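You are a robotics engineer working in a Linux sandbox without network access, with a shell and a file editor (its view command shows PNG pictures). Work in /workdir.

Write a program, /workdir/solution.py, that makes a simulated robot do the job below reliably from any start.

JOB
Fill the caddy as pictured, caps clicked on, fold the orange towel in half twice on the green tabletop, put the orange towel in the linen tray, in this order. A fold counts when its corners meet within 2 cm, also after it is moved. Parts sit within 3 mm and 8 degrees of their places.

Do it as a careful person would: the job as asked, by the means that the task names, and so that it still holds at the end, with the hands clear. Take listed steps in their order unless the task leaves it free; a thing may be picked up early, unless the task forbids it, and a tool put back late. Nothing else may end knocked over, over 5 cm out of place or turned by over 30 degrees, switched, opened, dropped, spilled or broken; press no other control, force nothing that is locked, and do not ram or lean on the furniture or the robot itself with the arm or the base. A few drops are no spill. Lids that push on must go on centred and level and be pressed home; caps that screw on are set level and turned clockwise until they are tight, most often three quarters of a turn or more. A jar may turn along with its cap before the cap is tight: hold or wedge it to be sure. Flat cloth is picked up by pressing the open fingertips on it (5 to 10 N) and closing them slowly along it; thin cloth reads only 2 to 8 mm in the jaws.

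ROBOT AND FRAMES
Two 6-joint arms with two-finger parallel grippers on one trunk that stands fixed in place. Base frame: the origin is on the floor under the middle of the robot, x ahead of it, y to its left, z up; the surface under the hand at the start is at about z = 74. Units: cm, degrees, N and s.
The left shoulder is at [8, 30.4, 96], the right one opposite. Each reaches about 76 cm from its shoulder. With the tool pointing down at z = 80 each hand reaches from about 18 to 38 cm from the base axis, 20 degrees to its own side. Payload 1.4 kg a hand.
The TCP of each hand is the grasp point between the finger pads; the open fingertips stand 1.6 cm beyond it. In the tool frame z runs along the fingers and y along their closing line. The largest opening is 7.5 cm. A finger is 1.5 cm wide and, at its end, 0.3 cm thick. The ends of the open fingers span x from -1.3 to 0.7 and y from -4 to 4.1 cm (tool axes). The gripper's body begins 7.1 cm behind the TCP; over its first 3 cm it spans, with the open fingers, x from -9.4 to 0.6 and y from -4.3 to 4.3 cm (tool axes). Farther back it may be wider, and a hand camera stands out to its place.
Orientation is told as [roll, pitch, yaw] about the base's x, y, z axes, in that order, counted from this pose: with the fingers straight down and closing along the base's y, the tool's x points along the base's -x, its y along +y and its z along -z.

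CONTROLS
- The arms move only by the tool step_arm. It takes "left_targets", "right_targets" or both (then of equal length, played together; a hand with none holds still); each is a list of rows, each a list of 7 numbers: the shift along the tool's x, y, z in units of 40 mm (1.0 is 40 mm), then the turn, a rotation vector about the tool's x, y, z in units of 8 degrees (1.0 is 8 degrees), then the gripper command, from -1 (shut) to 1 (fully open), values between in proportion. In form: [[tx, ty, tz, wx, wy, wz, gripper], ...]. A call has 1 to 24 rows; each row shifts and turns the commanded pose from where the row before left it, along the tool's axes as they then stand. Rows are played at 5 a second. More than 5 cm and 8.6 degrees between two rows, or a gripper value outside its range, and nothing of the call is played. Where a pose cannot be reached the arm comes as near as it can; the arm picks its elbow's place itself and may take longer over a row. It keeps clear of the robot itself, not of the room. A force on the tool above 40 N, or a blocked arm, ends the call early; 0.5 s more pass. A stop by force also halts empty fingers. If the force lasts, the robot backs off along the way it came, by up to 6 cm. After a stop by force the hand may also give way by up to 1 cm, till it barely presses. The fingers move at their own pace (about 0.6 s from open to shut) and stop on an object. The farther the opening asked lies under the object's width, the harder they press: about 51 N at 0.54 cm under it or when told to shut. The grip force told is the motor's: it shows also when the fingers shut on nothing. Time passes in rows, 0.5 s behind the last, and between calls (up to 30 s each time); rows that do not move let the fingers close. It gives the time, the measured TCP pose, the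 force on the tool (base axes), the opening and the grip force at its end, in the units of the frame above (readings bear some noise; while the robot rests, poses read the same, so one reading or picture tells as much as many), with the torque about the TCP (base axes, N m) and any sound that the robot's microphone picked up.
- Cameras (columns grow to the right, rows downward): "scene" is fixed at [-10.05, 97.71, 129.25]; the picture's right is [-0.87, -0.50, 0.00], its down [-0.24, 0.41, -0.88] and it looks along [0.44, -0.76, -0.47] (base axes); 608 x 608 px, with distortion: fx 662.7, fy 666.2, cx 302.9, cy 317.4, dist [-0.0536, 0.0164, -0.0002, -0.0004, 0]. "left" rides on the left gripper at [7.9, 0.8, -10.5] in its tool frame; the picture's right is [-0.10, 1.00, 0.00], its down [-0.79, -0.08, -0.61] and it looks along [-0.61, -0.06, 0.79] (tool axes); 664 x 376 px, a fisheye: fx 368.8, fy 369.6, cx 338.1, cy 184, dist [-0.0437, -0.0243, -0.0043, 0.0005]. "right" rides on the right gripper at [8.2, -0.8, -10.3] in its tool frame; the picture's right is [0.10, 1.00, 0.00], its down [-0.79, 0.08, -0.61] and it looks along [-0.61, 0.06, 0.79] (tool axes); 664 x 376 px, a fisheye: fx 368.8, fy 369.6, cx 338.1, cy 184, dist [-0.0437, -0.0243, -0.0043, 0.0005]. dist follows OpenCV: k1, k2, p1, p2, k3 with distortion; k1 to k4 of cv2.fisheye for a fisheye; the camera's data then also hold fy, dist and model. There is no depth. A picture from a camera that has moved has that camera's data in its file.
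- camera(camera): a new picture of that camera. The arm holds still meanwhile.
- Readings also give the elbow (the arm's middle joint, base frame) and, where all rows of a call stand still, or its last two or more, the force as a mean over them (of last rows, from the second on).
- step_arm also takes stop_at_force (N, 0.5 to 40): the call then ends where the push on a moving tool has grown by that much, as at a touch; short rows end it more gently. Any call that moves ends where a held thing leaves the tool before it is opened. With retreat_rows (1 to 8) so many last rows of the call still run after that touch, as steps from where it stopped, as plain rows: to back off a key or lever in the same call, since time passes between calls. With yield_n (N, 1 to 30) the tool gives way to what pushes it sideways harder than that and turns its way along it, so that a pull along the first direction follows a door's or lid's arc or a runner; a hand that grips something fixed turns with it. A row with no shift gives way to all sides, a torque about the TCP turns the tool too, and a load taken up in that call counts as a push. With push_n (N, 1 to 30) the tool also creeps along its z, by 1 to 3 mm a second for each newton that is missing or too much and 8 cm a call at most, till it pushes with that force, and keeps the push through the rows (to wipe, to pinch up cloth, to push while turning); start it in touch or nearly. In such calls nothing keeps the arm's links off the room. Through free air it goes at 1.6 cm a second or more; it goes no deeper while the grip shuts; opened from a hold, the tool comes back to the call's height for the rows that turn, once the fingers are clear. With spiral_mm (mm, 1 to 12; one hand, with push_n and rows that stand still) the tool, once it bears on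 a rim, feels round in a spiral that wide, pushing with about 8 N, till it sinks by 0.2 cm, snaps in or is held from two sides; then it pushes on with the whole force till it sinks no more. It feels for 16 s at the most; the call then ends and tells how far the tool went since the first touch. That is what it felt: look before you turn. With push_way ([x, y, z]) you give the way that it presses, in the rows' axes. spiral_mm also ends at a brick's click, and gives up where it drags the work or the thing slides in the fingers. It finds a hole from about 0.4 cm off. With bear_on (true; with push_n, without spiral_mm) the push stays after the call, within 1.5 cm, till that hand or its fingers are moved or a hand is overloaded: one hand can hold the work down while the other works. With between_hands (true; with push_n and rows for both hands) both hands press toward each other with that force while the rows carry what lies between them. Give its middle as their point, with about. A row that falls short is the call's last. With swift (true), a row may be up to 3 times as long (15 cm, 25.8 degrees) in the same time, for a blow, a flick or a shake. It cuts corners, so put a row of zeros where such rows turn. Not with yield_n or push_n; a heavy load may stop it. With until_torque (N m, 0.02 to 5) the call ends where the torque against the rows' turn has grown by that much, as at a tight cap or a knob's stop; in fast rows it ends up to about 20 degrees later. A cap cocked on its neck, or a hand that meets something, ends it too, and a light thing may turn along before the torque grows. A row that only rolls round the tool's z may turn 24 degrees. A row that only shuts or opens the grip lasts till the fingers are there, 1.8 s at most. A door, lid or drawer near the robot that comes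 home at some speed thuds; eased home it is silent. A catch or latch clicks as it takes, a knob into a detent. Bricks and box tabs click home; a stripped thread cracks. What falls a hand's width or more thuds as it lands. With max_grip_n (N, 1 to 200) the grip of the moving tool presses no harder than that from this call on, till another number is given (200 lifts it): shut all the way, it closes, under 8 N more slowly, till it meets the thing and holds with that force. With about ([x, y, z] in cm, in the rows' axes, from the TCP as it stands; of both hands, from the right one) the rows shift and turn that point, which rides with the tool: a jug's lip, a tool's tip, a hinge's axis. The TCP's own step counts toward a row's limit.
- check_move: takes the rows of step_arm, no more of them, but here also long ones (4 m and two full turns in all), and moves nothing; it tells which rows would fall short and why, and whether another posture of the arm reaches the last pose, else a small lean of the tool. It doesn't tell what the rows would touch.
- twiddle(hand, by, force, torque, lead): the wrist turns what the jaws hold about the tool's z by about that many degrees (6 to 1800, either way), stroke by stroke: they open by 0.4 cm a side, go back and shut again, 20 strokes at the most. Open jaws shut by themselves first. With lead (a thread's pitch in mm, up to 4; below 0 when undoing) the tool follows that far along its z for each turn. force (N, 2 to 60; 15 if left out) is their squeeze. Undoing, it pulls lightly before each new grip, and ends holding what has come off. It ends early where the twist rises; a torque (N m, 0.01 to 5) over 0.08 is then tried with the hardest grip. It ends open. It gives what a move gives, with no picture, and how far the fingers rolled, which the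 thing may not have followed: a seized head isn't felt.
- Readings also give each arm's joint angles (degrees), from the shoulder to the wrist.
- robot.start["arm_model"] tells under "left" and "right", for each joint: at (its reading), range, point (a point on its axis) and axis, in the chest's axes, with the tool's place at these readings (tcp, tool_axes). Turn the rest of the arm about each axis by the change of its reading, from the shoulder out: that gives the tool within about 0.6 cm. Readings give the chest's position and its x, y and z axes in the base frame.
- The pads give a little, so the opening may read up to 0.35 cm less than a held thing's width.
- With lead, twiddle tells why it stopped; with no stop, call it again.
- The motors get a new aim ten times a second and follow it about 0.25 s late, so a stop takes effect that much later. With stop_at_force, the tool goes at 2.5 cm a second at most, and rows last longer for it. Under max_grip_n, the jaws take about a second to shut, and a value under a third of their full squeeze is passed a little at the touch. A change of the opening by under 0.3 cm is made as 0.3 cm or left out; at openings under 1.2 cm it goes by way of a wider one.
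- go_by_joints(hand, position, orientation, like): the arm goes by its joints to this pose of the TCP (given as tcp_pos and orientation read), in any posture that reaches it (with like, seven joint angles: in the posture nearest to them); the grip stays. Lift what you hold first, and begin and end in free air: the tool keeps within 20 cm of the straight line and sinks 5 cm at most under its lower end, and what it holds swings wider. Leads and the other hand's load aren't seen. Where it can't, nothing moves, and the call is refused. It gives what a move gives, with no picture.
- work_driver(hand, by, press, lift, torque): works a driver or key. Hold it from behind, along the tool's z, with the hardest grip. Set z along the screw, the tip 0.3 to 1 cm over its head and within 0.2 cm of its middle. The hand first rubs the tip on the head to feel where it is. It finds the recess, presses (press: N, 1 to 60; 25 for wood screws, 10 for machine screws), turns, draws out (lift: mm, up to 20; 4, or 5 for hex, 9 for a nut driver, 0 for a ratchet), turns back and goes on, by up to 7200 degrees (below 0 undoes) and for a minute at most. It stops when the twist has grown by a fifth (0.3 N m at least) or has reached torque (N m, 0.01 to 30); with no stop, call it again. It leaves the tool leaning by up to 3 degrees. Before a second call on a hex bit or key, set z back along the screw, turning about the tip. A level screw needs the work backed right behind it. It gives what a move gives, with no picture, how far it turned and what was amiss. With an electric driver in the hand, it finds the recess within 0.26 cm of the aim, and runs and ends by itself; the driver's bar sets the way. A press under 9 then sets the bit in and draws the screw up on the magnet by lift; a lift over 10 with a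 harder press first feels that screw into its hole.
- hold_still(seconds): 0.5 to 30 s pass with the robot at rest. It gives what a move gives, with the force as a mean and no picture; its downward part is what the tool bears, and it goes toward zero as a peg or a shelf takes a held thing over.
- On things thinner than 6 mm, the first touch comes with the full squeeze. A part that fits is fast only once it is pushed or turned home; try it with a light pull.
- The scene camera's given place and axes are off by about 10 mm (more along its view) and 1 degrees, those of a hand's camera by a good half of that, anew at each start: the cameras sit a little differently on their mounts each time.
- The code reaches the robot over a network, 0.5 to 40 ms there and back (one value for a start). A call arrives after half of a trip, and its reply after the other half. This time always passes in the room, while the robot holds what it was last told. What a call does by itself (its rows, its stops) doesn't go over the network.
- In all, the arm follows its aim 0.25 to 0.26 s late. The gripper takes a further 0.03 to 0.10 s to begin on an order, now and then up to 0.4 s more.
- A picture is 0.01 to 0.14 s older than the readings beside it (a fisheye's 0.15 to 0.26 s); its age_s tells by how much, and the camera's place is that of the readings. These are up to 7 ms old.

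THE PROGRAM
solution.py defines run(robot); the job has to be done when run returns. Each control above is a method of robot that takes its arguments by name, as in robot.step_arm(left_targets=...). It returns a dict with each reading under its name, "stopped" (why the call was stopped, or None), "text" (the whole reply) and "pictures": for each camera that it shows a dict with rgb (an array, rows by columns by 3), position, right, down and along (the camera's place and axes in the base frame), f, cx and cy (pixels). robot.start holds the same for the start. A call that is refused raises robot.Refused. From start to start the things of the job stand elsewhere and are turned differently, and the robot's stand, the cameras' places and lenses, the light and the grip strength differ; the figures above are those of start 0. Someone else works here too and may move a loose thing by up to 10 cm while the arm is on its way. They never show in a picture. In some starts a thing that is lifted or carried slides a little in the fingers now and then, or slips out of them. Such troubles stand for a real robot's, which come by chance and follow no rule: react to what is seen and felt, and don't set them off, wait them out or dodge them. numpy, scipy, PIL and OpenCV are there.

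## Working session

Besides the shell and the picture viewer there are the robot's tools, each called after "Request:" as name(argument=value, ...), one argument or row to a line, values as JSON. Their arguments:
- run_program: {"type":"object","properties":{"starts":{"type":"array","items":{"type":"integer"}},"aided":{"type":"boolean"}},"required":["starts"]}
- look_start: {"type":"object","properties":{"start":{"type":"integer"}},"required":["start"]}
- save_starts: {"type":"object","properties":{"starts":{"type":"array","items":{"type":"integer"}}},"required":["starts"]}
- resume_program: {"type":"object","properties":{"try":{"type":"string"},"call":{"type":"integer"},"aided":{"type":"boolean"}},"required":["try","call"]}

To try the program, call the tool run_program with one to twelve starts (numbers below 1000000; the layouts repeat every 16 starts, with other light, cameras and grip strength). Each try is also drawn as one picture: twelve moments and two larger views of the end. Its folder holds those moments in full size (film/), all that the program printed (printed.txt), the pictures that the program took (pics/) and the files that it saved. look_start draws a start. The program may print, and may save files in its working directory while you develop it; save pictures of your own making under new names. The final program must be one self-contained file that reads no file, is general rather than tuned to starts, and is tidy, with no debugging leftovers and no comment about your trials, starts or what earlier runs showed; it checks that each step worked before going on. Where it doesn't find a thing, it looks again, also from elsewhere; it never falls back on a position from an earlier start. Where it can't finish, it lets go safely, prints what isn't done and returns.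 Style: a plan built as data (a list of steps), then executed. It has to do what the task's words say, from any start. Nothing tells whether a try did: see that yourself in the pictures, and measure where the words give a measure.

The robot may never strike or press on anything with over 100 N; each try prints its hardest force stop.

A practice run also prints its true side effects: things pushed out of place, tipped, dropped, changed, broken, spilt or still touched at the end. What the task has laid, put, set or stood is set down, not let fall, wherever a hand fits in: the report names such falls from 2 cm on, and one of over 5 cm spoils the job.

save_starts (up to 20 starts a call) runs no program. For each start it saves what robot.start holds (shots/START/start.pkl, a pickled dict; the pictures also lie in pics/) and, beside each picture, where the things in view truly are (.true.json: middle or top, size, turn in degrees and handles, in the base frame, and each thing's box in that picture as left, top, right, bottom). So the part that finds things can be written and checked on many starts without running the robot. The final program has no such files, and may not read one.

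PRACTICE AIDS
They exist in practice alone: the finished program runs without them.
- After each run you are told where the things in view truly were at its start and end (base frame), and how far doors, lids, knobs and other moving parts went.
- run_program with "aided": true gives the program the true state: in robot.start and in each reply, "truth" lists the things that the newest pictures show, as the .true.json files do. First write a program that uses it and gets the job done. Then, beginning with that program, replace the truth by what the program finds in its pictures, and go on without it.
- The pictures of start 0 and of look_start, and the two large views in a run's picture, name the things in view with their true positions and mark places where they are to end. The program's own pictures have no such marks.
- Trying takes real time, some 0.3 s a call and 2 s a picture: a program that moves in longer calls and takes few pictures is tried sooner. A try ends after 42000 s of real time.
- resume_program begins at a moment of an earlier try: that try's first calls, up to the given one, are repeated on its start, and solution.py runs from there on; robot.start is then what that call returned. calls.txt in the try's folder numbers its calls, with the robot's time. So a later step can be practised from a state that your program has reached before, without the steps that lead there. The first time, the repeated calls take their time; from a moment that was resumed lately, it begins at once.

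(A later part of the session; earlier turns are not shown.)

```bash
cd /workdir && cat src/10_geometry.py src/20_arm.py
```

```text
import copy
import functools
import itertools
import math
from collections import namedtuple

import cv2
import numpy as np
from scipy import ndimage
from scipy.optimize import lsq_linear
from scipy.spatial import ConvexHull
from scipy.spatial.distance import cdist
from scipy.spatial.transform import Rotation

TABLE_Z = 74.0
UP = np.array([0.0, 0.0, 1.0])
HANDS = ("left", "right")
TOOL_DOWN = np.diag([-1.0, 1.0, -1.0])


class Trouble(Exception):
    """A step did not work out."""


class Stopped(Trouble):
    """The robot ended a move early."""


# ---------------------------------------------------------------- geometry

def vec(*values):
    return np.array(values, float)


def unit(v):
    return v / np.maximum(np.linalg.norm(v, axis=-1, keepdims=True), 1e-9)


def norm(v):
    return float(np.linalg.norm(v))


def cross(a, b):
    return a[..., [1, 2, 0]] * b[..., [2, 0, 1]] - a[..., [2, 0, 1]] * b[..., [1, 2, 0]]


def squared(R):
    return Rotation.from_matrix(R).as_matrix()


def rot(rotvec):
    return cv2.Rodrigues(np.asarray(rotvec, float))[0]


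def rotvec(R):
    return Rotation.from_matrix(R).as_rotvec()


def wrap(angle, period=360.0):
    return (angle + period / 2) % period - period / 2


def bearing(v):
    return math.degrees(math.atan2(v[1], v[0]))


def heading(degrees):
    return vec(math.cos(math.radians(degrees)), math.sin(math.radians(degrees)), 0.0)


def turn_z(degrees):
    return rot(UP * math.radians(degrees))


def tool_axes(roll=0.0, pitch=0.0, yaw=0.0):
    return Rotation.from_euler("xyz", [roll, pitch, yaw], degrees=True).as_matrix() @ TOOL_DOWN


def tool_angles(R):
    return Rotation.from_matrix(R @ TOOL_DOWN.T).as_euler("xyz", degrees=True)


def pose(position=(0, 0, 0), R=None):
    T = np.eye(4)
    T[:3, 3] = position
    if R is not None:
        T[:3, :3] = R
    return T


def inverse(T):
    return pose(-T[:3, :3].T @ T[:3, 3], T[:3, :3].T)


def apply(T, points):
    return np.asarray(points, float) @ T[:3, :3].T + T[:3, 3]


def shifted(T, shift):
    return pose(T[:3, 3] + shift, T[:3, :3])


def nudged(T, step):
    """T after a shift and a turn about its origin, both in the outer frame."""
    return pose(T[:3, 3] + step[:3], rot(step[3:]) @ T[:3, :3])


def difference(A, B):
    """The step that takes pose B to pose A."""
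    return np.r_[A[:3, 3] - B[:3, 3], rotvec(A[:3, :3] @ B[:3, :3].T)]


def blend(A, B, share):
    return nudged(A, share * difference(B, A))


def steps_between(A, B, step):
    gap = difference(B, A)
    return max(1, math.ceil(norm(gap[:3]) / step), math.ceil(math.degrees(norm(gap[3:])) / min(6.5, 3 * step)))


def lattice(x, y, z, spacing=1.2):
    axes = [np.linspace(low, high, 1 + math.ceil((high - low) / spacing)) for low, high in (x, y, z)]
    return np.stack(np.meshgrid(*axes), axis=-1).reshape(-1, 3)


def camera_pose(picture):
    return pose(picture["position"], squared(np.array([picture["right"], picture["down"], picture["along"]]).T))


def tilt_of(T):
    return math.degrees(math.acos(np.clip(T[2, 2], -1, 1)))



# ---------------------------------------------------------------- arms

WIDEST = 7.5
PAD = vec(-0.12, 0.0, 0.9)
HAND_BODY = np.vstack([lattice((-10, 1), (-4.3, 4.3), (-6.8, -6.8)), lattice((-10, 1), (-4.3, 4.3), (-9, -9), 2.2),
                       lattice((-7, -1), (-2.9, 2.9), (-20, -11), 3), lattice((7.8, 10.6), (-2, 2), (-13, -10.2), 1.5),
                       lattice((0, 8), (-1, 1), (-12.5, -12.5), 2), lattice((-8, 1), (-6.2, 6.2), (-7.1, -7.1), 3.1)])


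def from_trunk(points):
    """How far points keep from the platform and the columns that the arms stand on."""
    x, y, z = points[:, 0], np.abs(points[:, 1]), points[:, 2]
    platform = np.linalg.norm(np.maximum([x - 15.5, y - 45, z - 85], 0), axis=0)
    column = np.maximum(np.hypot(x - 7, y - 30.4) - 5.2, z - 104)
    return min(platform.min(), column.min())


class Kinematics:
    """One arm's joints as the robot describes them."""

    JOINTS = [0, 1, 3, 4, 5, 6]
    STRAIGHTEST = 19.0

    def __init__(self, model, chest):
        self.zero = np.array(model["at"])[self.JOINTS]
        self.limits = np.array(model["range"], float)[self.JOINTS]
        self.limits[2, 0] = self.STRAIGHTEST
        self.points = np.array(model["point"])[self.JOINTS] + chest
        self.axes = unit(np.array(model["axis"])[self.JOINTS])
        self.tool = pose(np.array(model["tcp"]) + chest, squared(np.array(model["tool_axes"]).T))

    def chain(self, q):
        """The tool's pose, and each joint's point and axis."""
        R, t = np.eye(3), np.zeros(3)
        points, axes = np.empty((6, 3)), np.empty((6, 3))
        for i in range(6):
            points[i], axes[i] = R @ self.points[i] + t, R @ self.axes[i]
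            R = R @ rot(self.axes[i] * math.radians(q[i] - self.zero[i]))
            t = points[i] - R @ self.points[i]
        return pose(t, R) @ self.tool, points, axes

    def forward(self, q):
        return self.chain(q)[0]

    def levers(self, q, point):
        """How a point riding with the tool moves, in cm for each radian of each joint."""
        T, points, axes = self.chain(q)
        return cross(axes, apply(T, point) - points).T

    def weight_torques(self, q):
        """Roughly what the arm's own weight puts on each joint, in N m."""
        T, points, axes = self.chain(q)
        middles = np.array([points[0], (points[1] + points[2]) / 2, (points[2] + points[3]) / 2,
                            (points[3] + points[4]) / 2, points[5], apply(T, (-4, 0, -9))])
        weights = np.triu(np.tile(vec(0, 12, 10, 4.5, 4, 7), (6, 1)))
        arms = weights @ middles - weights.sum(axis=1, keepdims=True) * points
        return np.einsum("ij,ij->i", cross(arms, -UP), axes) / 100

    def solve(self, T, near, margin=0.0):
        """Joint angles for a tool pose, or None where it is out of reach."""
        low, high = self.limits[:, 0] + margin, self.limits[:, 1] - margin
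        low[2] += 2 * margin
        q = np.clip(np.array(near, float), low, high)
        for _ in range(30):
            now, points, axes = self.chain(q)
            miss = np.r_[T[:3, 3] - now[:3, 3], 20 * cv2.Rodrigues(T[:3, :3] @ now[:3, :3].T)[0].ravel()]
            if norm(miss) < 0.004:
                return q
            J = np.vstack([cross(axes, now[:3, 3] - points).T, 20 * axes.T])
            step = np.degrees(np.linalg.solve(J.T @ J + 0.3 * np.eye(6), J.T @ miss))
            moved = np.clip(q + step * min(1.0, 30 / np.abs(step).max()), low, high)
            if np.abs(moved - q).max() < 1e-3 + 0.05 * min(np.abs(step).max(), 30):
                break
            q = moved
        return None


class Arm:
    """An arm's readings and commands, and how its true pose differs from them.

    errors holds the camera's slip on its mount (6), the joints' offsets (6), their flex under
    weight (3) and further offsets that hold only near the present posture (6).
    """

    ERRORS = np.r_[np.zeros(12), 0.04, 0.06, 0.45, np.zeros(6)]
    SPREADS = vec(0.6, 0.5, 0.6, 0.6, 0.6, 0.6, 0.7, 1.2, 1.2, 2.2, 2.2, 2.2, 0.06, 0.1, 0.25,
                  0.15, 0.15, 0.2, 0.4, 0.4, 0.4)
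    SLACK = vec(0.14, 0.08, 0.05, 0, 0.03, 0)
    STIFFNESS = vec(80, 80, 80, 10.5, 10.5, 10.5)
    WORTH_TURNING = vec(0.5, 1.3, 0.9, 0.5, 0.12, 1.5)

    def __init__(self, name, start):
        self.name, self.side = name, 1 if name == "left" else -1
        self.kin = Kinematics(start["arm_model"][name], vec(*start["chest position"]))
        self.errors = self.ERRORS.copy()
        self.lag = np.outer([-1, 0, 1], [0.2, 0.8, 0.55, 0.45, 0.3, 0.35])
        self.read(start)
        self.mount = inverse(self.kin.forward(self.q)) @ camera_pose(start["pictures"][name])
        self.opening, self.travelled, self.adrift = WIDEST, 0.0, True
        self.restart(self.q)

    def restart(self, aim):
        self.aim, self.goal = aim.copy(), aim.copy()
        self.way, self.lead, self.push = np.zeros(6, int), np.zeros(6), np.zeros(3)

    def read(self, reply):
        coarse = np.array(reply[f"{self.name}_joint angles"])[Kinematics.JOINTS]
        told = pose(reply[f"{self.name}_tcp_pos"], tool_axes(*reply[f"{self.name}_orientation"]))
        fine = self.kin.solve(told, coarse, -5)
        self.q = coarse if fine is None else fine
        self.width, self.force = reply[f"{self.name}_width"], vec(*reply[f"{self.name}_force"])

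    def bend(self, q, errors):
        return errors[6:12] + errors[15:] + np.r_[0, errors[12:15], errors[14], 0] * self.kin.weight_torques(q)

    def pose_at(self, q, errors=None):
        return self.kin.forward(q + self.bend(q, self.errors if errors is None else errors))

    def pose(self, errors=None):
        """Where the tool truly is."""
        return self.pose_at(self.here, errors)

    @property
    def here(self):
        return self.q - self.SLACK * self.way

    def camera(self, errors=None):
        errors = self.errors if errors is None else errors
        return self.pose(errors) @ nudged(np.eye(4), np.r_[errors[:3], np.radians(errors[3:6])]) @ self.mount

    def joints_for(self, T, near=None, margin=0.0):
        """The readings at which the tool is truly at T, or None."""
        if near is None:
            turn = bearing(T[:3, 3] - self.kin.points[0])
            lean = math.atan2(T[:3, 2] @ heading(turn), -T[2, 2])
            yaw = bearing(-rot(lean * cross(UP, heading(turn))) @ T[:3, 0])
            near = vec(-self.side * turn, 20, 85, 70 - math.degrees(lean), 90, self.side * wrap(yaw - turn))
        true = self.kin.solve(T, near, -5)
        if true is None:
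            return None
        q = true - self.bend(true - self.bend(true, self.errors), self.errors)
        inside = (q >= self.kin.limits[:, 0] + margin).all() and (q <= self.kin.limits[:, 1] - margin).all()
        return q if inside and q[2] >= Kinematics.STRAIGHTEST + 4 * margin else None

    def reaches(self, *poses, margin=2.5):
        for T in poses:
            q = self.joints_for(T, margin=margin)
            if q is None or from_trunk(apply(self.kin.forward(q), HAND_BODY)) < 0.5:
                return False
        return True

    def along(self, poses, start=None):
        """Joint angles for a run of poses."""
        path = [self.here if start is None else start]
        for T in poses:
            path.append(self.joints_for(T, path[-1], -1.0))
            if path[-1] is None:
                raise Trouble(f"the {self.name} hand cannot reach {T[:3, 3].round(1)}")
        return path[1:]

    def line(self, T, step=3.0, start=None):
        """A straight path to T, from here or from the end of another path."""
        first = self.pose() if start is None else self.pose_at(start)
        count = steps_between(first, T, step)
        return self.along([blend(first, T, (i + 1) / count) for i in range(count)], start)

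    def swing(self, T, start=None):
        """A path to T on which all joints turn evenly."""
        start = self.here if start is None else start
        end = self.joints_for(T)
        if end is None:
            raise Trouble(f"the {self.name} hand cannot reach {T[:3, 3].round(1)}")
        count = max(steps_between(self.pose_at(start), T, 3.6), math.ceil(np.abs(end - start).max() / 9))
        return [start + (end - start) * (i + 1) / count for i in range(count)]

    def creep(self, T, point, step):
        """A short path that brings a point of the tool to its place at T.

        A joint that turns back jumps, so none does for a small gain: the tool leans a little instead.
        """
        start, goal = self.here, self.along([T])[0]
        need = goal - start
        held = (need * self.way < 0) & (np.abs(need) < self.WORTH_TURNING)
        low, high = np.where(held & (self.way > 0), -1e-4, -60.0), np.where(held & (self.way < 0), 1e-4, 60.0)
        _, _, axes = self.kin.chain(goal)
        J = np.vstack([self.kin.levers(goal, point) * [[1], [1], [0.6]], 3.0 * axes.T])
        change = lsq_linear(J, J @ need, (low, high)).x
        change[(change * self.way < 0) & (np.abs(change) < 0.12)] = 0
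        count = steps_between(self.pose(), T, step)
        return [start + change * (i + 1) / count for i in range(count)]

    def aims(self, path, push):
        """Where to aim the joints along a path: ahead by their friction, and by their spring for a push."""
        aims, before, aim = [], self.here, self.aim
        for q, pushing in zip(path, np.linspace(self.push, push, len(path) + 1)[1:]):
            moving = np.abs(q - before) > 0.025
            way = np.where(moving, np.sign(q - before), self.way).astype(int)
            self.lead = np.where(way == self.way, self.lead, self.lag[way + 1, range(6)])
            spring = np.degrees(pushing @ self.kin.levers(q, PAD) / 100 / self.STIFFNESS)
            wanted = q + self.SLACK * way + self.lead + spring
            aim = wanted if pushing.any() or self.push.any() else np.where(moving, wanted, aim)
            aims.append(np.clip(aim, self.kin.limits[:, 0] + 0.3, self.kin.limits[:, 1] - 0.3))
            self.way, self.push, self.goal, before = way, pushing, q, np.where(moving, q, before)
        return aims

    def astray(self):
        """Whether the tool stands far from where it was sent."""
        gap = difference(self.kin.forward(self.goal), self.kin.forward(self.q))
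        return norm(gap[:3]) > 4.0 or math.degrees(norm(gap[3:])) > 14

    def rows_needed(self, old, new):
        for parts in itertools.count(1):
            poses = [self.kin.forward(q) for q in np.linspace(old, new, parts + 1)]
            gaps = [difference(b, a) for a, b in zip(poses, poses[1:])]
            if all(norm(gap[:3]) < 4.6 and math.degrees(norm(gap[3:])) < 8.0 for gap in gaps):
                return parts

    def row(self, aim, opening):
        step = difference(inverse(self.kin.forward(self.aim)) @ self.kin.forward(aim), np.eye(4))
        self.aim, self.opening = aim, opening
        return np.r_[step[:3] / 4, np.degrees(step[3:]) / 8, np.clip(2 * opening / WIDEST - 1, -1, 1)].tolist()

    def learn_lag(self, moved):
        """Note how far each joint has stayed behind its aim."""
        seen, usual = self.aim - self.q, self.lag[self.way + 1, range(6)]
        self.lead = np.clip(seen, usual - 0.9, usual + 0.9)
        for joint in np.flatnonzero((np.abs(moved) > 1.5) & (self.way != 0)):
            self.lag[self.way[joint] + 1, joint] += 0.12 * (self.lead[joint] - usual[joint])


class Rig:
    """Moves the robot."""

    def __init__(self, robot):
        self.robot, self.heard = robot, ""
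        self.arms = self.left, self.right = [Arm(name, robot.start) for name in HANDS]

    def take(self, reply):
        self.heard += str(reply.get("heard") or "")
        for arm in self.arms:
            before = arm.q
            arm.read(reply)
            arm.travelled += norm(arm.q - before)

    def settle(self, arm):
        """In free air, give an arm whose aim is unknown a known one again, about where it stands."""
        for shift in ((0, 0, 0), (0, 0, 2), (-3, 0, 0), (2, 0, -1)):
            T = shifted(arm.kin.forward(arm.q), shift)
            aim = arm.kin.solve(T, arm.q, 0.3)
            if aim is None or not arm.adrift:
                continue
            try:
                reply = self.robot.go_by_joints(hand=arm.name, position=T[:3, 3].tolist(),
                                                orientation=tool_angles(T[:3, :3]).tolist(),
                                                like=np.insert(aim, 2, 0.0).tolist())
            except self.robot.Refused as refusal:
                note("refused", refusal)
                continue
            self.take(reply)
            arm.adrift = bool(reply["stopped"])
            arm.restart(arm.q if arm.adrift else aim)

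    def send(self, rows, **options):
        """Play each arm's rows. After an early stop the arms are aimed at where they stand."""
        count = len(next(iter(rows.values())))
        for first in range(0, count, 24):
            reply = self.robot.step_arm(**{f"{arm.name}_targets": rows[arm][first:first + 24] for arm in rows}, **options)
            self.take(reply)
            astray = "out of reach" in reply["text"] or (first + 24 >= count and any(arm.astray() for arm in rows))
            if astray:
                note("ASTRAY", [line for line in reply["text"].splitlines() if "reach" in line], [arm.aim - arm.q for arm in rows])
            if reply["stopped"] or astray:
                for arm in rows:
                    arm.restart(arm.q)
                    arm.adrift = True
                raise Stopped(reply["stopped"] or "the arm did not follow")

    def play(self, paths, opening=None, push=(0, 0, 0), rest=0, **options):
        """Run the arms along their paths, while the jaws go to an opening and the push grows to a force."""
        count = max(len(path) for path in paths.values())
        began = {arm: arm.q for arm in paths}
        plans = {}
        for arm, path in paths.items():
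            aims = arm.aims(list(path) + [path[-1]] * (count - len(path)), vec(*push))
            openings = np.linspace(arm.opening, arm.opening if opening is None else opening, count + 1)[1:]
            plans[arm] = list(zip(aims, openings))
        rows = {arm: [] for arm in paths}
        for i in range(count + rest):
            steps = {arm: (arm.aim, *plan[min(i, count - 1)]) for arm, plan in plans.items()}
            parts = max(arm.rows_needed(old, aim) for arm, (old, aim, _) in steps.items())
            for arm, (old, aim, width) in steps.items():
                rows[arm] += [arm.row(old + (aim - old) * (k + 1) / parts, width) for k in range(parts)]
        self.send(rows, **options)
        for arm in paths:
            if not arm.push.any():
                arm.learn_lag(arm.q - began[arm])

    def move(self, arm, T, step=3.0, **options):
        self.play({arm: arm.line(T, step)}, **options)

    def set_jaws(self, arms, opening, rows=1, rest=1, **options):
        """Open or shut the jaws with the aims left as they are."""
        widths = {arm: [*np.linspace(arm.opening, opening, rows + 1)[1:], *[opening] * rest] for arm in arms}
        self.send({arm: [arm.row(arm.aim, width) for width in widths[arm]] for arm in arms}, **options)

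    def creep(self, arm, T, point=PAD, step=0.4, **options):
        self.play({arm: arm.creep(T, point, step)}, **options)

    def trim(self, arm, T, point=PAD, within=0.1, tries=2):
        """Work off what friction has left of the way to T."""
        for _ in range(tries):
            if norm((apply(T, point) - apply(arm.pose(), point)) * (1, 1, 0.4)) > within:
                self.creep(arm, T, point)

    def rise(self, arm, level):
        """Lift the hand to a level, straight up at first."""
        now = arm.pose()
        if now[2, 3] < level - 0.5:
            path = arm.line(self.raised(arm, now, min(level, now[2, 3] + 5)), 2.0)
            self.play({arm: path + arm.line(self.raised(arm, now, level), 3.0, path[-1])})
        self.settle(arm)

    def travel(self, arm, T, level=90.0, opening=None, rest=2):
        """Go to T with the TCP no lower than the level on the way across."""
        if arm.adrift:
            self.rise(arm, level)
        now, path = arm.pose(), []
        if now[2, 3] < level - 0.5:
            path = arm.line(self.raised(arm, now, level))
        over = self.raised(arm, T, level)
        path += arm.swing(over, path[-1] if path else None)
        if over[2, 3] > T[2, 3]:
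            path += arm.line(T, 2.5, path[-1])
        self.play({arm: path}, opening, rest=rest)

    @staticmethod
    def raised(arm, T, level):
        """A pose that the arm reaches straight above T, drawn in and leant if need be."""
        high = shifted(T, max(0.0, level - T[2, 3]) * UP)
        outward = unit((T[:3, 3] - arm.kin.points[0]) * (1, 1, 0))
        for lean in range(0, 40, 4):
            leant = nudged(high, np.r_[0, 0, 0, math.radians(lean) * cross(outward, UP)])
            if arm.reaches(leant, margin=2.0):
                return leant
        return high
```

```bash
cd /workdir && cat src/70_cloth.py src/75_hands.py src/78_bench.py
```

```text
# ---------------------------------------------------------------- the towel in pictures

CLOTH = 0.5
PACE = 0.15

# A corner of the towel's outline: its point, the ways of its two edges (the cloth lies anticlockwise from
# the first), its angle, and how far it is from being a sharp meeting of straight edges.
Corner = namedtuple("Corner", "point edges angle flaw")


def inward(corner):
    return unit(corner.edges[0] + corner.edges[1])


def line_through(points):
    """The middle, direction and scatter of points that lie along a line."""
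    middle = points.mean(axis=0)
    _, spread, axes = np.linalg.svd(points - middle, full_matrices=False)
    return middle, axes[0] * np.sign(axes[0] @ (points[-1] - points[0])), spread[1] / math.sqrt(len(points))


def meeting(a, along_a, b, along_b):
    return a + along_a * cross(b - a, along_b)[2] / (cross(along_a, along_b)[2] or 1e-9)


class Silhouette:
    """The towel's outline in a picture, laid on the table: evenly spaced points, anticlockwise from above."""

    def __init__(self, view, thick=CLOTH):
        self.view = view
        core = cv2.morphologyEx((view.labels == ORANGE).astype(np.uint8), cv2.MORPH_OPEN, np.ones((5, 5), np.uint8))
        rim = (cv2.dilate(core, np.ones((11, 11), np.uint8)) > 0) & (view.ruddy > 0.27) & (view.labels != UNSEEN)
        self.mask, self.loops = np.zeros(core.shape, np.uint8), []
        for contour in cv2.findContours(rim.astype(np.uint8), cv2.RETR_EXTERNAL, cv2.CHAIN_APPROX_NONE)[0]:
            if cv2.contourArea(contour) > 250:
                self.trace(contour, thick)

    def trace(self, contour, thick):
        view, pixels = self.view, contour[:, 0].astype(float)
        smooth = ndimage.gaussian_filter1d(pixels, 2.0, axis=0, mode="wrap")
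        normals = unit(np.roll(smooth, -1, axis=0) - np.roll(smooth, 1, axis=0))[:, ::-1] * (-1, 1)
        pixels = ndimage.gaussian_filter1d(pixels, 0.8, axis=0, mode="wrap") + 0.3 * normals
        foot = view.on_level(pixels, TABLE_Z)
        if np.median(foot[:, 0]) > 85 or np.median(np.abs(foot[:, 1])) > 75:
            return
        cv2.fillPoly(self.mask, [contour], 1)
        beyond = np.array([view.labels_at(pixels + reach * normals) for reach in (3, 6, 9)])
        free = (beyond != UNSEEN).all(axis=0) & view.showing(1 << TABLE | 1 << DARK, beyond).any(axis=0)
        ground = view.on_level(smooth, TABLE_Z)
        out = cross(np.roll(ground, -1, axis=0) - np.roll(ground, 1, axis=0), UP[None])
        turned_away = np.einsum("ij,ij->i", out, foot - view.eye) > 0
        points = view.on_level(pixels, TABLE_Z + thick * ndimage.uniform_filter1d(turned_away * 1.0, 3, mode="wrap"))
        points[:, 2] = TABLE_Z
        run = np.r_[0, np.cumsum(np.minimum(np.linalg.norm(np.diff(points, axis=0), axis=1), 3.0))]
        even = np.arange(0, run[-1], PACE)
        self.loops.append((np.column_stack([np.interp(even, run, axis) for axis in points.T]), np.interp(even, run, free) > 0.99))

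    def border(self):
        """The points at which the towel meets the bare table."""
        return np.vstack([np.zeros((0, 3))] + [points[free] for points, free in self.loops])

    def covers(self, points):
        """For points on the table: 1 where the towel shows, 0 where something else does, nan where nothing does."""
        pixels = self.view.project(points)
        shown = self.view.sample(self.mask, pixels.reshape(1, -1, 2)).reshape(pixels.shape[:-1])
        return np.where(self.view.labels_at(pixels) == UNSEEN, np.nan, shown)

    def straights(self, least=4.0, bent=0.45):
        """The straight stretches of the border, each as its two ends in anticlockwise order."""
        found = []
        for points, free in self.loops:
            bends = cv2.approxPolyDP(points[:, None, :2].astype(np.float32), bent, True)[:, 0]
            cuts = np.union1d(cdist(bends, points[:, :2]).argmin(axis=1), np.flatnonzero(free != np.roll(free, 1)))
            for first, last in zip(cuts, np.r_[cuts[1:], cuts[0] + len(points)]):
                stretch = np.arange(first, last + 1) % len(points)
                if len(stretch) * PACE >= least and free[stretch[1:-1]].all():
                    middle, along, _ = line_through(points[stretch[2:-2]])
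                    found.append(middle + np.outer((points[stretch[[0, -1]]] - middle) @ along, along))
        return found

    def corners(self, reach=3.0):
        """Where two straight edges meet at about a right angle, the plainest first."""
        found, far = [], round(reach / PACE)
        for points, free in self.loops:
            if len(points) < 4 * far:
                continue
            ahead, behind = (unit(np.roll(points, -k, axis=0) - points) for k in (far // 2, -far // 2))
            bend = np.degrees(np.arctan2(cross(ahead, behind)[:, 2], np.einsum("ij,ij->i", ahead, behind))) % 360
            for i in np.flatnonzero((bend == ndimage.minimum_filter1d(bend, far, mode="wrap")) & (bend < 135)):
                sides = [np.arange(i + 3 * way, i + far * way, way) % len(points) for way in (1, -1)]
                sides = [side[:np.argmin(np.r_[free[side], False])] for side in sides]
                if min(map(len, sides)) > 0.45 * far and free[i]:
                    (a, first, rough_a), (b, second, rough_b) = (line_through(points[side]) for side in sides)
                    point, angle = meeting(a, first, b, second), (bearing(second) - bearing(first)) % 360
                    blunt = np.linalg.norm(points[np.arange(i - 4, i + 5) % len(points)] - point, axis=1).min()
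                    flaw = blunt + 4 * (rough_a + rough_b) + abs(angle - 90) / 60
                    found.append(Corner(point, np.array([first, second]), angle, flaw))
        return sorted(found, key=lambda corner: corner.flaw)


class Footprint:
    """The part of the table that the towel covers, as far as several pictures agree on it."""

    GRID = lattice((10, 85), (-70, 35), (TABLE_Z + 0.3,) * 2, 0.5).reshape(211, 151, 3)

    def __init__(self, silhouettes):
        votes = np.array([silhouette.covers(self.GRID) for silhouette in silhouettes])
        parts, count = ndimage.label(ndimage.binary_opening((votes == 1).any(axis=0) & ~(votes == 0).any(axis=0)))
        self.mask = parts == 1 + np.argmax(np.bincount(parts.ravel(), minlength=2)[1:])
        self.points = self.GRID[self.mask] * (1, 1, 0) + TABLE_Z * UP
        self.area = 0.25 * len(self.points)
        if self.area < 60:
            raise Trouble("the towel does not show")
        self.middle = self.points.mean(axis=0)

    def ends(self):
        """The two points that lie farthest apart."""
        hull = self.points[ConvexHull(self.points[:, :2]).vertices]
        return hull[list(np.unravel_index(cdist(hull, hull).argmax(), (len(hull),) * 2))]

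    def ends_towards(self, way):
        """Points of the outline, a few centimetres apart, from the one that lies farthest some way."""
        rim, ends = self.GRID[self.mask & ~ndimage.binary_erosion(self.mask)], []
        for point in rim[np.argsort(-rim @ way)]:
            if (point - self.middle) @ way > 0 and all(norm(point - end) > 2.5 for end in ends):
                ends.append(level(point))
        return ends

    def outward(self, point):
        """The way out of the towel at a point of its outline."""
        return unit(level(point) - self.points[np.linalg.norm(self.points - level(point), axis=1) < 7].mean(axis=0))
# ---------------------------------------------------------------- hands on cloth

TIP = vec(-0.12, 0.0, 1.65)
PRESS = 6.0
STANDBY = {"left": (27, 30, 98, 0, -20), "right": (28, -36, 98, 0, 10)}

# A pinch: where the finger on the cloth stands, the way to the other finger, how far off that one starts,
# the hand's yaw and pitch, and the number of layers to take.
Pinch = namedtuple("Pinch", "point out opening yaw pitch layers")


def level(point, z=TABLE_Z):
    return vec(point[0], point[1], z)


def hand_at(tip, yaw, roll=0.0, pitch=0.0):
    """The hand with its fingertips at a point, rolled about a level line along its yaw."""
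    R = tool_axes(roll, 0, yaw) @ TOOL_DOWN @ tool_axes(0, pitch, 0)
    return pose(vec(*tip) - R @ TIP, R)


def within_twist(arm, point, yaw):
    """The nearest yaw that the wrist can turn to at a point."""
    straight = bearing(point - arm.kin.points[0])
    return straight + float(np.clip(wrap(yaw - straight), -110, 110))


def tip_of(arm):
    return apply(arm.pose(), TIP)


def leant_out(arm, T, margin=3.0):
    """A pose leant about the fingertips, away from the shoulder, as far as the arm needs to reach it."""
    tip = T @ pose(TIP)
    axis = cross(unit((tip[:3, 3] - arm.kin.points[0]) * (1, 1, 0)), UP)
    for lean in (*range(0, 80, 2), *range(-2, -30, -2)):
        leant = nudged(tip, np.r_[0, 0, 0, math.radians(lean) * axis]) @ pose(-TIP)
        if arm.reaches(leant, margin=margin):
            return leant
    raise Trouble(f"the {arm.name} hand cannot reach {tip[:3, 3].round(1)}")


class Hands:
    """Moves the two hands past each other, and pinches up cloth."""

    def __init__(self, rig, scene):
        self.rig, self.scene = rig, scene

    def other(self, arm):
        return self.rig.left if arm is self.rig.right else self.rig.right

    def steer(self, goals, step=2.5, **options):
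        """Take the fingertips on straight lines through lists of poses."""
        poses = {arm: [arm.pose()] for arm in goals}
        for ends in zip(*goals.values()):
            ends = {arm: leant_out(arm, T, 2.0) for arm, T in zip(goals, ends)}
            count = max(steps_between(poses[arm][-1], T, step) for arm, T in ends.items())
            for arm, T in ends.items():
                A, B = poses[arm][-1] @ pose(TIP), T @ pose(TIP)
                poses[arm] += [leant_out(arm, blend(A, B, (i + 1) / count) @ pose(-TIP), 0.5) for i in range(count)]
        paths = {arm: arm.along(poses[arm][1:]) for arm in goals}
        arm = next(iter(goals))
        theirs = paths.get(self.other(arm), itertools.repeat(None))
        gap = min(apart(arm, T, self.other(arm), q) for T, q in zip(poses[arm][1:], theirs))
        if gap < 2:
            note("APART", gap)
        if gap < 0:
            raise Trouble("the hands would meet")
        self.rig.play(paths, **options)

    def stand_by(self, arm):
        self.rig.travel(arm, station(*STANDBY[arm.name]), 93.0, WIDEST)

    @staticmethod
    def pinching(pinch, width):
        """The hand in a pinch, at a width of its jaws. It is rolled so that the outer finger is on the table."""
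        side = np.sign(heading(pinch.yaw + 90) @ pinch.out)
        slope = 0.44 * pinch.layers / max(width, 4.4)
        middle = pinch.point + (pinch.out * math.sqrt(1 - slope ** 2) + UP * slope) * width / 2
        return hand_at(middle, pinch.yaw, -side * math.degrees(math.asin(slope)), pinch.pitch)

    def plan(self, arm, point, out, opening, yaws=None, pitch=-15, layers=1):
        """The most comfortable pinch that the hand has room for, or None."""
        yaws = sorted((wrap(bearing(out) + turn) for turn in (90, -90)), key=lambda yaw: abs(yaw - facing(arm, point))) if yaws is None else yaws
        for yaw, lean in itertools.product(yaws, (0, -5, -10, 5, -15, 10, -20, 15, -25, 20, -30, 25, 30, 35, 40)):
            pinch = Pinch(level(point), out, opening, yaw, pitch + lean, layers)
            wide, shut = self.pinching(pinch, opening), self.pinching(pinch, 0.0)
            poses = wide, shut, self.pinching(pinch, 4.4), shifted(wide, 4 * UP)
            if (arm.reaches(*poses) and clearance(self.scene, wide, opening) > 0.7
                    and min(apart(arm, T, self.other(arm)) for T in poses) > 1.0):
                return pinch
        return None

    def hover(self, arm, pinch, height):
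        """Come in from the hand's own side, to a height above a pinch."""
        T = shifted(self.pinching(pinch, pinch.opening), height * UP)
        aside = unit((tip_of(arm) - T[:3, 3]) * (1, 1, 0)) * min(5.0, norm((tip_of(arm) - T[:3, 3])[:2]))
        self.steer({arm: [shifted(T, aside + 3 * UP), T]}, 3.0, opening=pinch.opening, rest=2)

    def pinch(self, pinches):
        """Pin the cloth with one finger and sweep its edge up with the other. Returns whether all hands hold."""
        rig = self.rig
        rig.play({arm: arm.line(self.pinching(pinch, pinch.opening), 0.7) for arm, pinch in pinches.items()})
        rig.play({arm: [arm.goal] * 2 for arm in pinches}, push=-PRESS * UP, rest=1, max_grip_n=200)
        for _ in range(4):
            opening = max(arm.opening for arm in pinches)
            shares = np.linspace(1, 0, 2 + int(opening / 0.45))[1:]
            try:
                rig.play({arm: arm.along([self.pinching(pinch, share * arm.opening) for share in shares])
                          for arm, pinch in pinches.items()}, 0.0, -PRESS * UP, rest=2)
                break
            except Stopped:
                for arm in pinches:
                    note("STOP", arm.name, arm.force, arm.width, tip_of(arm))
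                    arm.adrift, arm.opening = False, arm.width
        w = [arm.width for arm in pinches]
        rig.play({arm: [arm.goal] + arm.line(shifted(self.pinching(pinch, 0.0), 2 * UP), 0.7, arm.goal)
                  for arm, pinch in pinches.items()}, rest=1)
        note("pinched", [(arm.name, pinch.point[:2], round(pinch.yaw), pinch.pitch, arm.width) for arm, pinch in pinches.items()], w)
        return all(map(self.holds, pinches))

    def let_go(self, pinches):
        """Open as the pinches were shut, so that the inner fingers stay put and the edges fall flat. Then rise."""
        widths = np.linspace(0, WIDEST, 11)[1:]
        self.rig.play({arm: arm.along([leant_out(arm, self.pinching(pinch, width), 0.5) for width in widths])
                       for arm, pinch in pinches.items()}, widths[-1], rest=4)
        self.steer({arm: [shifted(arm.pose(), 3 * UP)] for arm in pinches}, 1.0, rest=2)

    @staticmethod
    def holds(arm):
        return arm.opening < 0.1 and 0.12 < arm.width < 3.5
# ---------------------------------------------------------------- room for the towel

# A patch: the corners of what the cloth covers, and the places that the left hand and the right hand come to.
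Patch = namedtuple("Patch", "corners left right")
SPREADING = Patch([(-4, 16), (-4, -16), (17, -22), (17, 22)], [(-11, 24), (15, 22)], [(-11, -24), (15, -22)])
FOLDING = Patch([(-1, 25), (-1, -25), (16, -25), (16, 25)], [(-1, 23), (19, 23)], [(-1, -23), (19, -23), (10, 3)])


def covered(patch):
    """Points all over a patch."""
    a, b, c, d = np.pad(patch.corners, ((0, 0), (0, 1)))
    return np.linspace(np.linspace(a, b, 17), np.linspace(d, c, 17), 7).reshape(-1, 3)


def find_bench(rig, room, patch):
    """The place on the table at which a patch has most room, within easy reach of the hands."""
    places, found = lattice((20, 58), (-32, 16), (TABLE_Z, TABLE_Z), 1.0)[:, None], []
    for yaw in range(-30, 41, 5):
        R = turn_z(yaw)
        gaps = room(places + covered(patch) @ R.T)
        cost = np.exp(-gaps / 2).max(axis=1) + np.exp(-gaps / 2).mean(axis=1) + abs(yaw) / 150
        for arm, stances in zip(rig.arms, (patch.left, patch.right)):
            points = places + np.pad(stances, ((0, 0), (0, 1))) @ R.T
            x, y, _ = np.moveaxis(points - arm.kin.points[0], -1, 0)
            out, twist = np.hypot(x, y), arm.side * (np.degrees(np.arctan2(y, x)) - yaw)
            cost += (np.maximum(out - 44, 0) ** 2 / 400 + np.maximum(19 - out, 0) ** 2 / 30
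                     + np.maximum(23 - points[..., 0], 0) ** 2 / 20 + np.maximum(twist - 18, 0) ** 2 / 500).sum(axis=1)
        found.append((cost.min(), on_table(*places[cost.argmin(), 0, :2], yaw)))
    return min(found, key=lambda entry: entry[0])[1]


def out_of_the_way(scene, thing, needed):
    """Places for a small thing that keep clear of some points, the nearest first."""
    spots = lattice((29, 48), (14, 54), (TABLE_Z, TABLE_Z), 3.0)
    spots = spots[(cdist(spots, needed).min(axis=1) > 10) & (scene.room(thing)(spots) > 6)]
    spots = spots[np.argsort(np.linalg.norm(spots - thing.pose()[:3, 3], axis=1))]
    return [on_table(*spot[:2], thing.spot[2]) for spot in spots[:8]]
```

```bash
cd /workdir && cat src/80_towel.py; cat dev/e37.py dev/e36.py dev/e28.py; cat dev/lab4.py
```

```text
# ---------------------------------------------------------------- folding the towel

LENGTH, BREADTH = 50.0, 30.0
DEPTH, INSET = 3.8, 1.5
OVERVIEW = {"left": [(30, 22, 98, 0, -70), (42, 8, 96, -10, 0), (25, 2, 96, 0, -20), (22, 24, 98, 5, 0)],
            "right": [(32, -8, 96, -5, 50), (38, -2, 93, -12, 30), (28, -30, 100, 5, -20), (32, -45, 95, 10, 0),
                      (24, -18, 98, 5, 20), (44, -24, 97, -15, 0), (30, -50, 100, 0, -35), (27, -42, 100, 8, 0)]}


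class Folder:
    """Spreads the towel with both hands, folds it twice and lays it in the tray."""

    def __init__(self, rig, scene):
        self.rig, self.scene, self.hands = rig, scene, Hands(rig, scene)
        self.arms = self.left, self.right = rig.arms
        self.spreading = self.folding = self.middle = None
        self.span, self.by_corner, self.tails = 0.0, {}, {}

    # ---- looking

    def survey(self):
        """Find the tray, the towel and the room to work in."""
        scene, seen = self.scene, []
        for arm in self.arms:
            for count, place in enumerate(OVERVIEW[arm.name]):
                if (count < 6 or not scene.tray.found) and arm.reaches(station(*place)):
                    self.rig.travel(arm, station(*place), 93.0, WIDEST)
                    view = scene.look(arm)
                    seen.append(Silhouette(view))
                    scene.update(view.copy())
            self.hands.stand_by(arm)
        self.middle, room = Footprint(seen).middle, scene.room(scene.things["coin holder"])
        self.spreading, self.folding = (find_bench(self.rig, room, patch) for patch in (SPREADING, FOLDING))
        note("benches", [(T[:2, 3], round(bearing(T[:3, 0]))) for T in (self.spreading, self.folding)], self.middle, scene.tray.spot)

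    def needed(self):
        """Points of the table that the towel will pass over."""
        return np.vstack([apply(self.spreading, covered(SPREADING)), apply(self.folding, covered(FOLDING))])

    def view(self, arm, point, yaw, height=CRUISE, thick=CLOTH):
        self.rig.travel(arm, vantage(self.scene, arm, level(point), height, 0, yaw), min(height, CRUISE), WIDEST)
        return Silhouette(self.scene.look(arm), thick)

    def footprint(self):
        """Look at the towel from several sides."""
        seen = []
        for arm, yaws in ((self.right, (10, 75)), (self.left, (-65,))):
            self.hands.stand_by(self.hands.other(arm))
            for yaw in yaws:
                seen.append(self.view(arm, self.middle, yaw, 94.0))
                self.middle = Footprint(seen).middle
        self.hands.stand_by(self.left)
        return Footprint(seen)

    def corner_near(self, arm, point, within, thick=CLOTH, fits=lambda corner: True):
        """The plainest corner that a hand's camera shows near a point, or None."""
        corners = Silhouette(self.scene.look(arm), thick).corners()
        note("corners", arm.name, point[:2], [(c.point[:2].round(1).tolist(), round(c.angle), round(float(c.flaw), 2), round(bearing(inward(c)))) for c in corners if c.flaw < 1.3 and norm(c.point - level(point)) < 2 * within])
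        corners = [c for c in corners if c.flaw < 0.75 and norm(c.point - level(point)) < within and fits(c)]
        return min(corners, key=lambda c: c.flaw + 0.3 * norm(c.point - level(point)) / within, default=None)

    # ---- holding

    def corner_pinch(self, arm, corner):
        """The pinch that takes a corner over the edge that runs towards the other hand."""
        along = corner.edges[0 if arm is self.left else 1]
        into = arm.side * cross(UP, along)
        return self.hands.plan(arm, corner.point + DEPTH * into + INSET * along, -into, DEPTH + 1.2, [bearing(along)], 0)

    def take_corner(self, arm, corner):
        pinch = self.corner_pinch(arm, corner)
        if pinch is not None:
            self.hands.hover(arm, pinch, 2.5)
            corner = self.corner_near(arm, corner.point, 3.0)
            pinch = corner and self.corner_pinch(arm, corner)
        self.by_corner[arm] = pinch is not None and self.hands.pinch({arm: pinch})
        return self.by_corner[arm]

    def take_end(self, arm, footprint, way):
        """Pinch the towel up where it reaches farthest some way. Returns the pinch."""
        self.by_corner[arm], room, failures = False, self.scene.room(), 0
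        for end in footprint.ends_towards(way):
            out, depth = footprint.outward(end), (4.5, 6.0)[failures % 2]
            pinch = room(end[None])[0] > 1.5 and self.hands.plan(arm, end - depth * out, out, depth + 1.2, pitch=-5)
            if pinch and failures < 3:
                self.hands.hover(arm, pinch, 5.0)
                if Silhouette(self.scene.look(arm)).covers(pinch.point[None])[0] == 0:
                    raise Trouble("the towel has been moved")
                if self.hands.pinch({arm: pinch}):
                    return pinch
                failures += 1
        raise Trouble(f"the {arm.name} hand gets no hold of the towel")

    def held(self, bench, ahead, height, slack=0.0):
        """Both hands' poses with the towel between them, over a bench."""
        poses = {}
        for arm in self.arms:
            tip = apply(bench, (ahead, arm.side * (self.span - slack) / 2, height))
            poses[arm] = hand_at(tip, within_twist(arm, tip, bearing(bench[:3, 0]) - 90 * arm.side * self.by_corner[arm]))
        return poses

    def carry(self, stages, step=2.5, **options):
        self.hands.steer({arm: [stage[arm] for stage in stages] for arm in stages[0]}, step, **options)
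        if not all(map(self.hands.holds, stages[0])):
            raise Trouble("the towel has left the fingers")

    def between_hands(self):
        return norm(tip_of(self.left) - tip_of(self.right))

    def stretch(self):
        """Lift the towel and draw the hands apart until it holds them back."""
        self.span = max(self.between_hands(), 24.0)
        self.carry([{arm: shifted(arm.pose(), 10 * UP) for arm in self.arms}, self.held(self.spreading, 2, 36)])
        while self.span - self.between_hands() < 1.2 and self.span < 60:
            self.span += 2.0
            self.carry([self.held(self.spreading, 2, 36)], rest=1)
        note("span", self.span, self.between_hands())
        self.span = self.between_hands() - 1.0

    # ---- spreading

    def lay_out(self, hang):
        """Draw the hanging towel down onto the table, so that its free corners trail and lie flat."""
        bench, narrower = self.spreading, max(0.0, self.span - 40)
        self.carry([self.held(bench, -12, hang + 4)], rest=8)
        shot("hang")
        self.carry([self.held(bench, -12, hang + 2), self.held(bench, 6, hang - 4), self.held(bench, 15, hang - 12, narrower / 3),
                    self.held(bench, 15, 4, narrower)], 2.0, rest=1)
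        shot("laid")

    def regrip(self, arm, aside):
        """Take the corner that trails on a hand's side or, if it is not plain, the end there."""
        bench = self.spreading
        expected = apply(bench, (0, arm.side * aside, 0))
        self.rig.travel(arm, vantage(self.scene, arm, expected, 88.0, 0, -30 * arm.side), 88.0, WIDEST)
        corner = self.corner_near(arm, expected, 12.0, fits=lambda c: inward(c) @ bench[:3, 0] > 0.2)
        if corner is None or not self.take_corner(arm, corner):
            footprint = Footprint([self.view(arm, expected, -30 * arm.side)])
            self.take_end(arm, footprint, bench[:3, :3] @ unit(vec(-1, 0.8 * arm.side, 0)))

    def spread(self):
        """Get the two corners of a long edge into the hands.

        Held by its ends, the towel hangs over a diagonal and the other two corners trail when it is laid out.
        If both hands change over to those they hold the other diagonal, and if one does, they hold a long edge.
        """
        footprint = self.footprint()
        left_end, right_end = sorted(footprint.ends(), key=lambda end: -end[1])
        way = unit(unit(left_end - right_end) + vec(0, 0.3, 0))
        pinch = self.take_end(self.right, footprint, -way)
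        self.carry([{self.right: hand_at(level(left_end + (8, -24, 0), 84.0), pinch.yaw)}])
        self.take_end(self.left, footprint, way)
        diagonal = True
        for _ in range(5):
            self.stretch()
            if all(self.by_corner.values()) and not diagonal:
                return
            self.lay_out(25.0 if any(self.by_corner.values()) or not diagonal else 22.0)
            keepers = [arm for arm in self.arms if self.by_corner[arm] and diagonal][:1]
            changing = [arm for arm in self.arms if arm not in keepers]
            self.rig.set_jaws(changing, WIDEST, rest=3)
            self.hands.steer({arm: [shifted(arm.pose(), 11 * UP)] for arm in changing})
            for arm in changing:
                self.regrip(arm, 16.0 if diagonal else 22.0)
            diagonal = diagonal and not keepers
        raise Trouble("the towel will not spread")

    # ---- the first fold

    def over(self, corners, ahead, height):
        """The pinches that hold a long edge at some distance from two corners on the table."""
        along = unit(corners[self.right] - corners[self.left])
        into = cross(UP, along)
        return {arm: Pinch(corners[arm] + ahead * into + arm.side * INSET * along + height * UP, -into, DEPTH + 1.2,
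                           within_twist(arm, corners[arm], bearing(arm.side * along)), 0, 1) for arm in self.arms}

    def carry_over_tails(self, stages, step=1.5):
        self.carry([{arm: Hands.pinching(pinch, 0.0) for arm, pinch in self.over(self.tails, *stage).items()}
                    for stage in stages], step, rest=2)

    def find_corners(self, expected, within):
        corners = {arm: self.corner_near(arm, expected[arm], within) for arm in self.arms}
        if None in corners.values():
            raise Trouble("the towel's corners do not lie flat")
        return {arm: corner.point for arm, corner in corners.items()}

    def fold_lengthwise(self):
        """Lay the lower half of the hanging towel on the table and bring the held edge back over it."""
        bench, hang = self.folding, BREADTH - 4.5
        self.carry([self.held(bench, -2, hang + 4)], rest=8)
        shot("hang")
        self.carry([self.held(bench, *stage) for stage in ((-2, hang + 1.3), (8, hang - 2.7), (16, hang - 9), (18, hang - 13),
                                                           (14, 10), (9, 7))], 1.5, rest=2)
        shot("back")
        self.tails = self.find_corners({arm: apply(bench, (0, arm.side * LENGTH / 2, 0)) for arm in self.arms}, 6.0)
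        self.carry_over_tails([(5, 4), (1.8, 1.2)], 1.0)
        self.hands.let_go(self.over(self.tails, 1.8, 1.2))
        shot("overhang")

    def match_corners(self):
        """Take the overhanging edge afresh, which gives a known grip, and put its corners on those below."""
        pinches = self.over(self.find_corners({arm: tail - 2.5 * self.folding[:3, 0] for arm, tail in self.tails.items()}, 3.5), DEPTH, 0)
        self.hands.steer({arm: [shifted(Hands.pinching(pinch, pinch.opening), 2.5 * UP)] for arm, pinch in pinches.items()},
                         opening=DEPTH + 1.2, rest=1)
        if not self.hands.pinch(pinches):
            raise Trouble("the fingers missed the corners")
        [self.scene.look(arm) for arm in self.arms]; tell("took")
        self.carry_over_tails([(6, 6), (12, 10), (16, 10.5), (12, 9), (8, 6)])
        self.tails = self.find_corners(self.tails, 3.0)
        self.carry_over_tails([(5, 3)], 1.0)
        self.tails = self.find_corners(self.tails, 1.5)
        self.carry_over_tails([(DEPTH - 0.5, 1.2)], 0.7)
        self.hands.let_go(self.over(self.tails, DEPTH - 0.5, 1.2))
        shot("folded")
def body(robot):
    start(robot,['061_start36']);H.steer({a:[shifted(a.pose(),12*UP)] for a in(L,R)});rig.travel(L,station(24,40,104,0,0),93)
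    m,u,f,w=strip();c=m+w/2*f;yaw=bearing(f)
    def at(s,z,d=0): return hand_at(c+s*u+d*f+z*UP,yaw)
    H.steer({R:[at(0,4)]},rest=2,opening=7.2);see(R);tell()
    rig.play({R:R.line(at(0,0.8),0.7)});rig.play({R:[R.goal]*2},push=-PRESS*UP,rest=1)
    rig.play({R:[R.goal]*16},0.0,-PRESS*UP,rest=2);see(R);tell()
    H.steer({R:[at(0,8)]},1.2);see(R);shot()
    H.steer({R:[at(0,27)]},1.2,rest=8);see(R);shot('hang')
def body(robot):
    start(robot,['050_start36']);H.stand_by(R)
    W.survey();h=sc.things['coin holder'];F.shift_holder(out_of_the_way(sc,h,W.needed()));note('holder',h.spot,tru('coin holder'))
    W.spread();see(L);W.fold_lengthwise();W.match_corners();see(L);see(R)
def body(robot):
    setup(robot,['046_start5'])
    H.steer({L:[shifted(L.pose(),(0,3,12))],R:[shifted(R.pose(),(0,0,8))]});rig.travel(L,station(22,40,104,0,0),93)
    c=vec(40.7,1.6,74);f=heading(6);u=heading(96)
    p=H.plan(R,c-5.3*u,u,7.5,[6],-5,3.4);note(p);H.hover(R,p,4.5);see(R)
    H.pinch({R:p});see(R);tell()
    H.steer({R:[hand_at(c-7*u+8*UP,6),hand_at(c-12*u+16*UP,6),hand_at(c-20*u+23*UP,6),hand_at(c-23*u+30*UP,6)]},1.5,rest=5);shot('hang')
    T=pose((40.9,-38.8,74),turn_z(-2));yaw=-2
    end=apply(T,(-12.5+5.3,0,0.4));d=heading(yaw);h=21
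    def at(s,z): return hand_at(end+s*d+z*UP,yaw+90,0,-10)
    H.steer({R:[at(h-2,31)]},1.5,rest=8);shot('over')
    H.steer({R:[at(h-2,h+1),at(h-7,h-2),at(h-14,h-8)]},1.2);shot()
    H.steer({R:[at(2.5,7),at(0,2.6)]},1.2);shot();see(R)
    H.let_go({R:Pinch(end+2.0*UP,-d,7,yaw+90,-10,2)});shot('free');see(R)
    H.steer({R:[shifted(R.pose(),6*UP),vantage(sc,R,apply(T,(-12,-7,0)),86,0,60)]},rest=2);see(R)
def start(robot,runs=()):
    global F,W
    snap=setup(robot,runs);F=Filler(rig,sc);W=adopt(Folder(rig,sc),snap)
def strip():
    """middle of the near edge, along (to the right), into, width; by the right camera"""
    m=(W.tails[L]+W.tails[R])/2;u=unit(W.tails[R]-W.tails[L]);f=cross(UP,u)
    S=W.view(R,m+3*f,bearing(f),100,1.0);b=S.border();s,d=(b-m)@u,(b-m)@f
    ends=[np.median(s[(k*s>21)&(d>2)&(d<12)]) for k in(-1,1)];near,far=[np.median(d[(np.abs(s)<8)&(np.abs(d-k)<4)]) for k in(0,15)]
    note('strip',ends,near,far,'own tail',(W.tails[R]-m)@u);return m+np.mean(ends)*u+near*f,u,f,far-near
```

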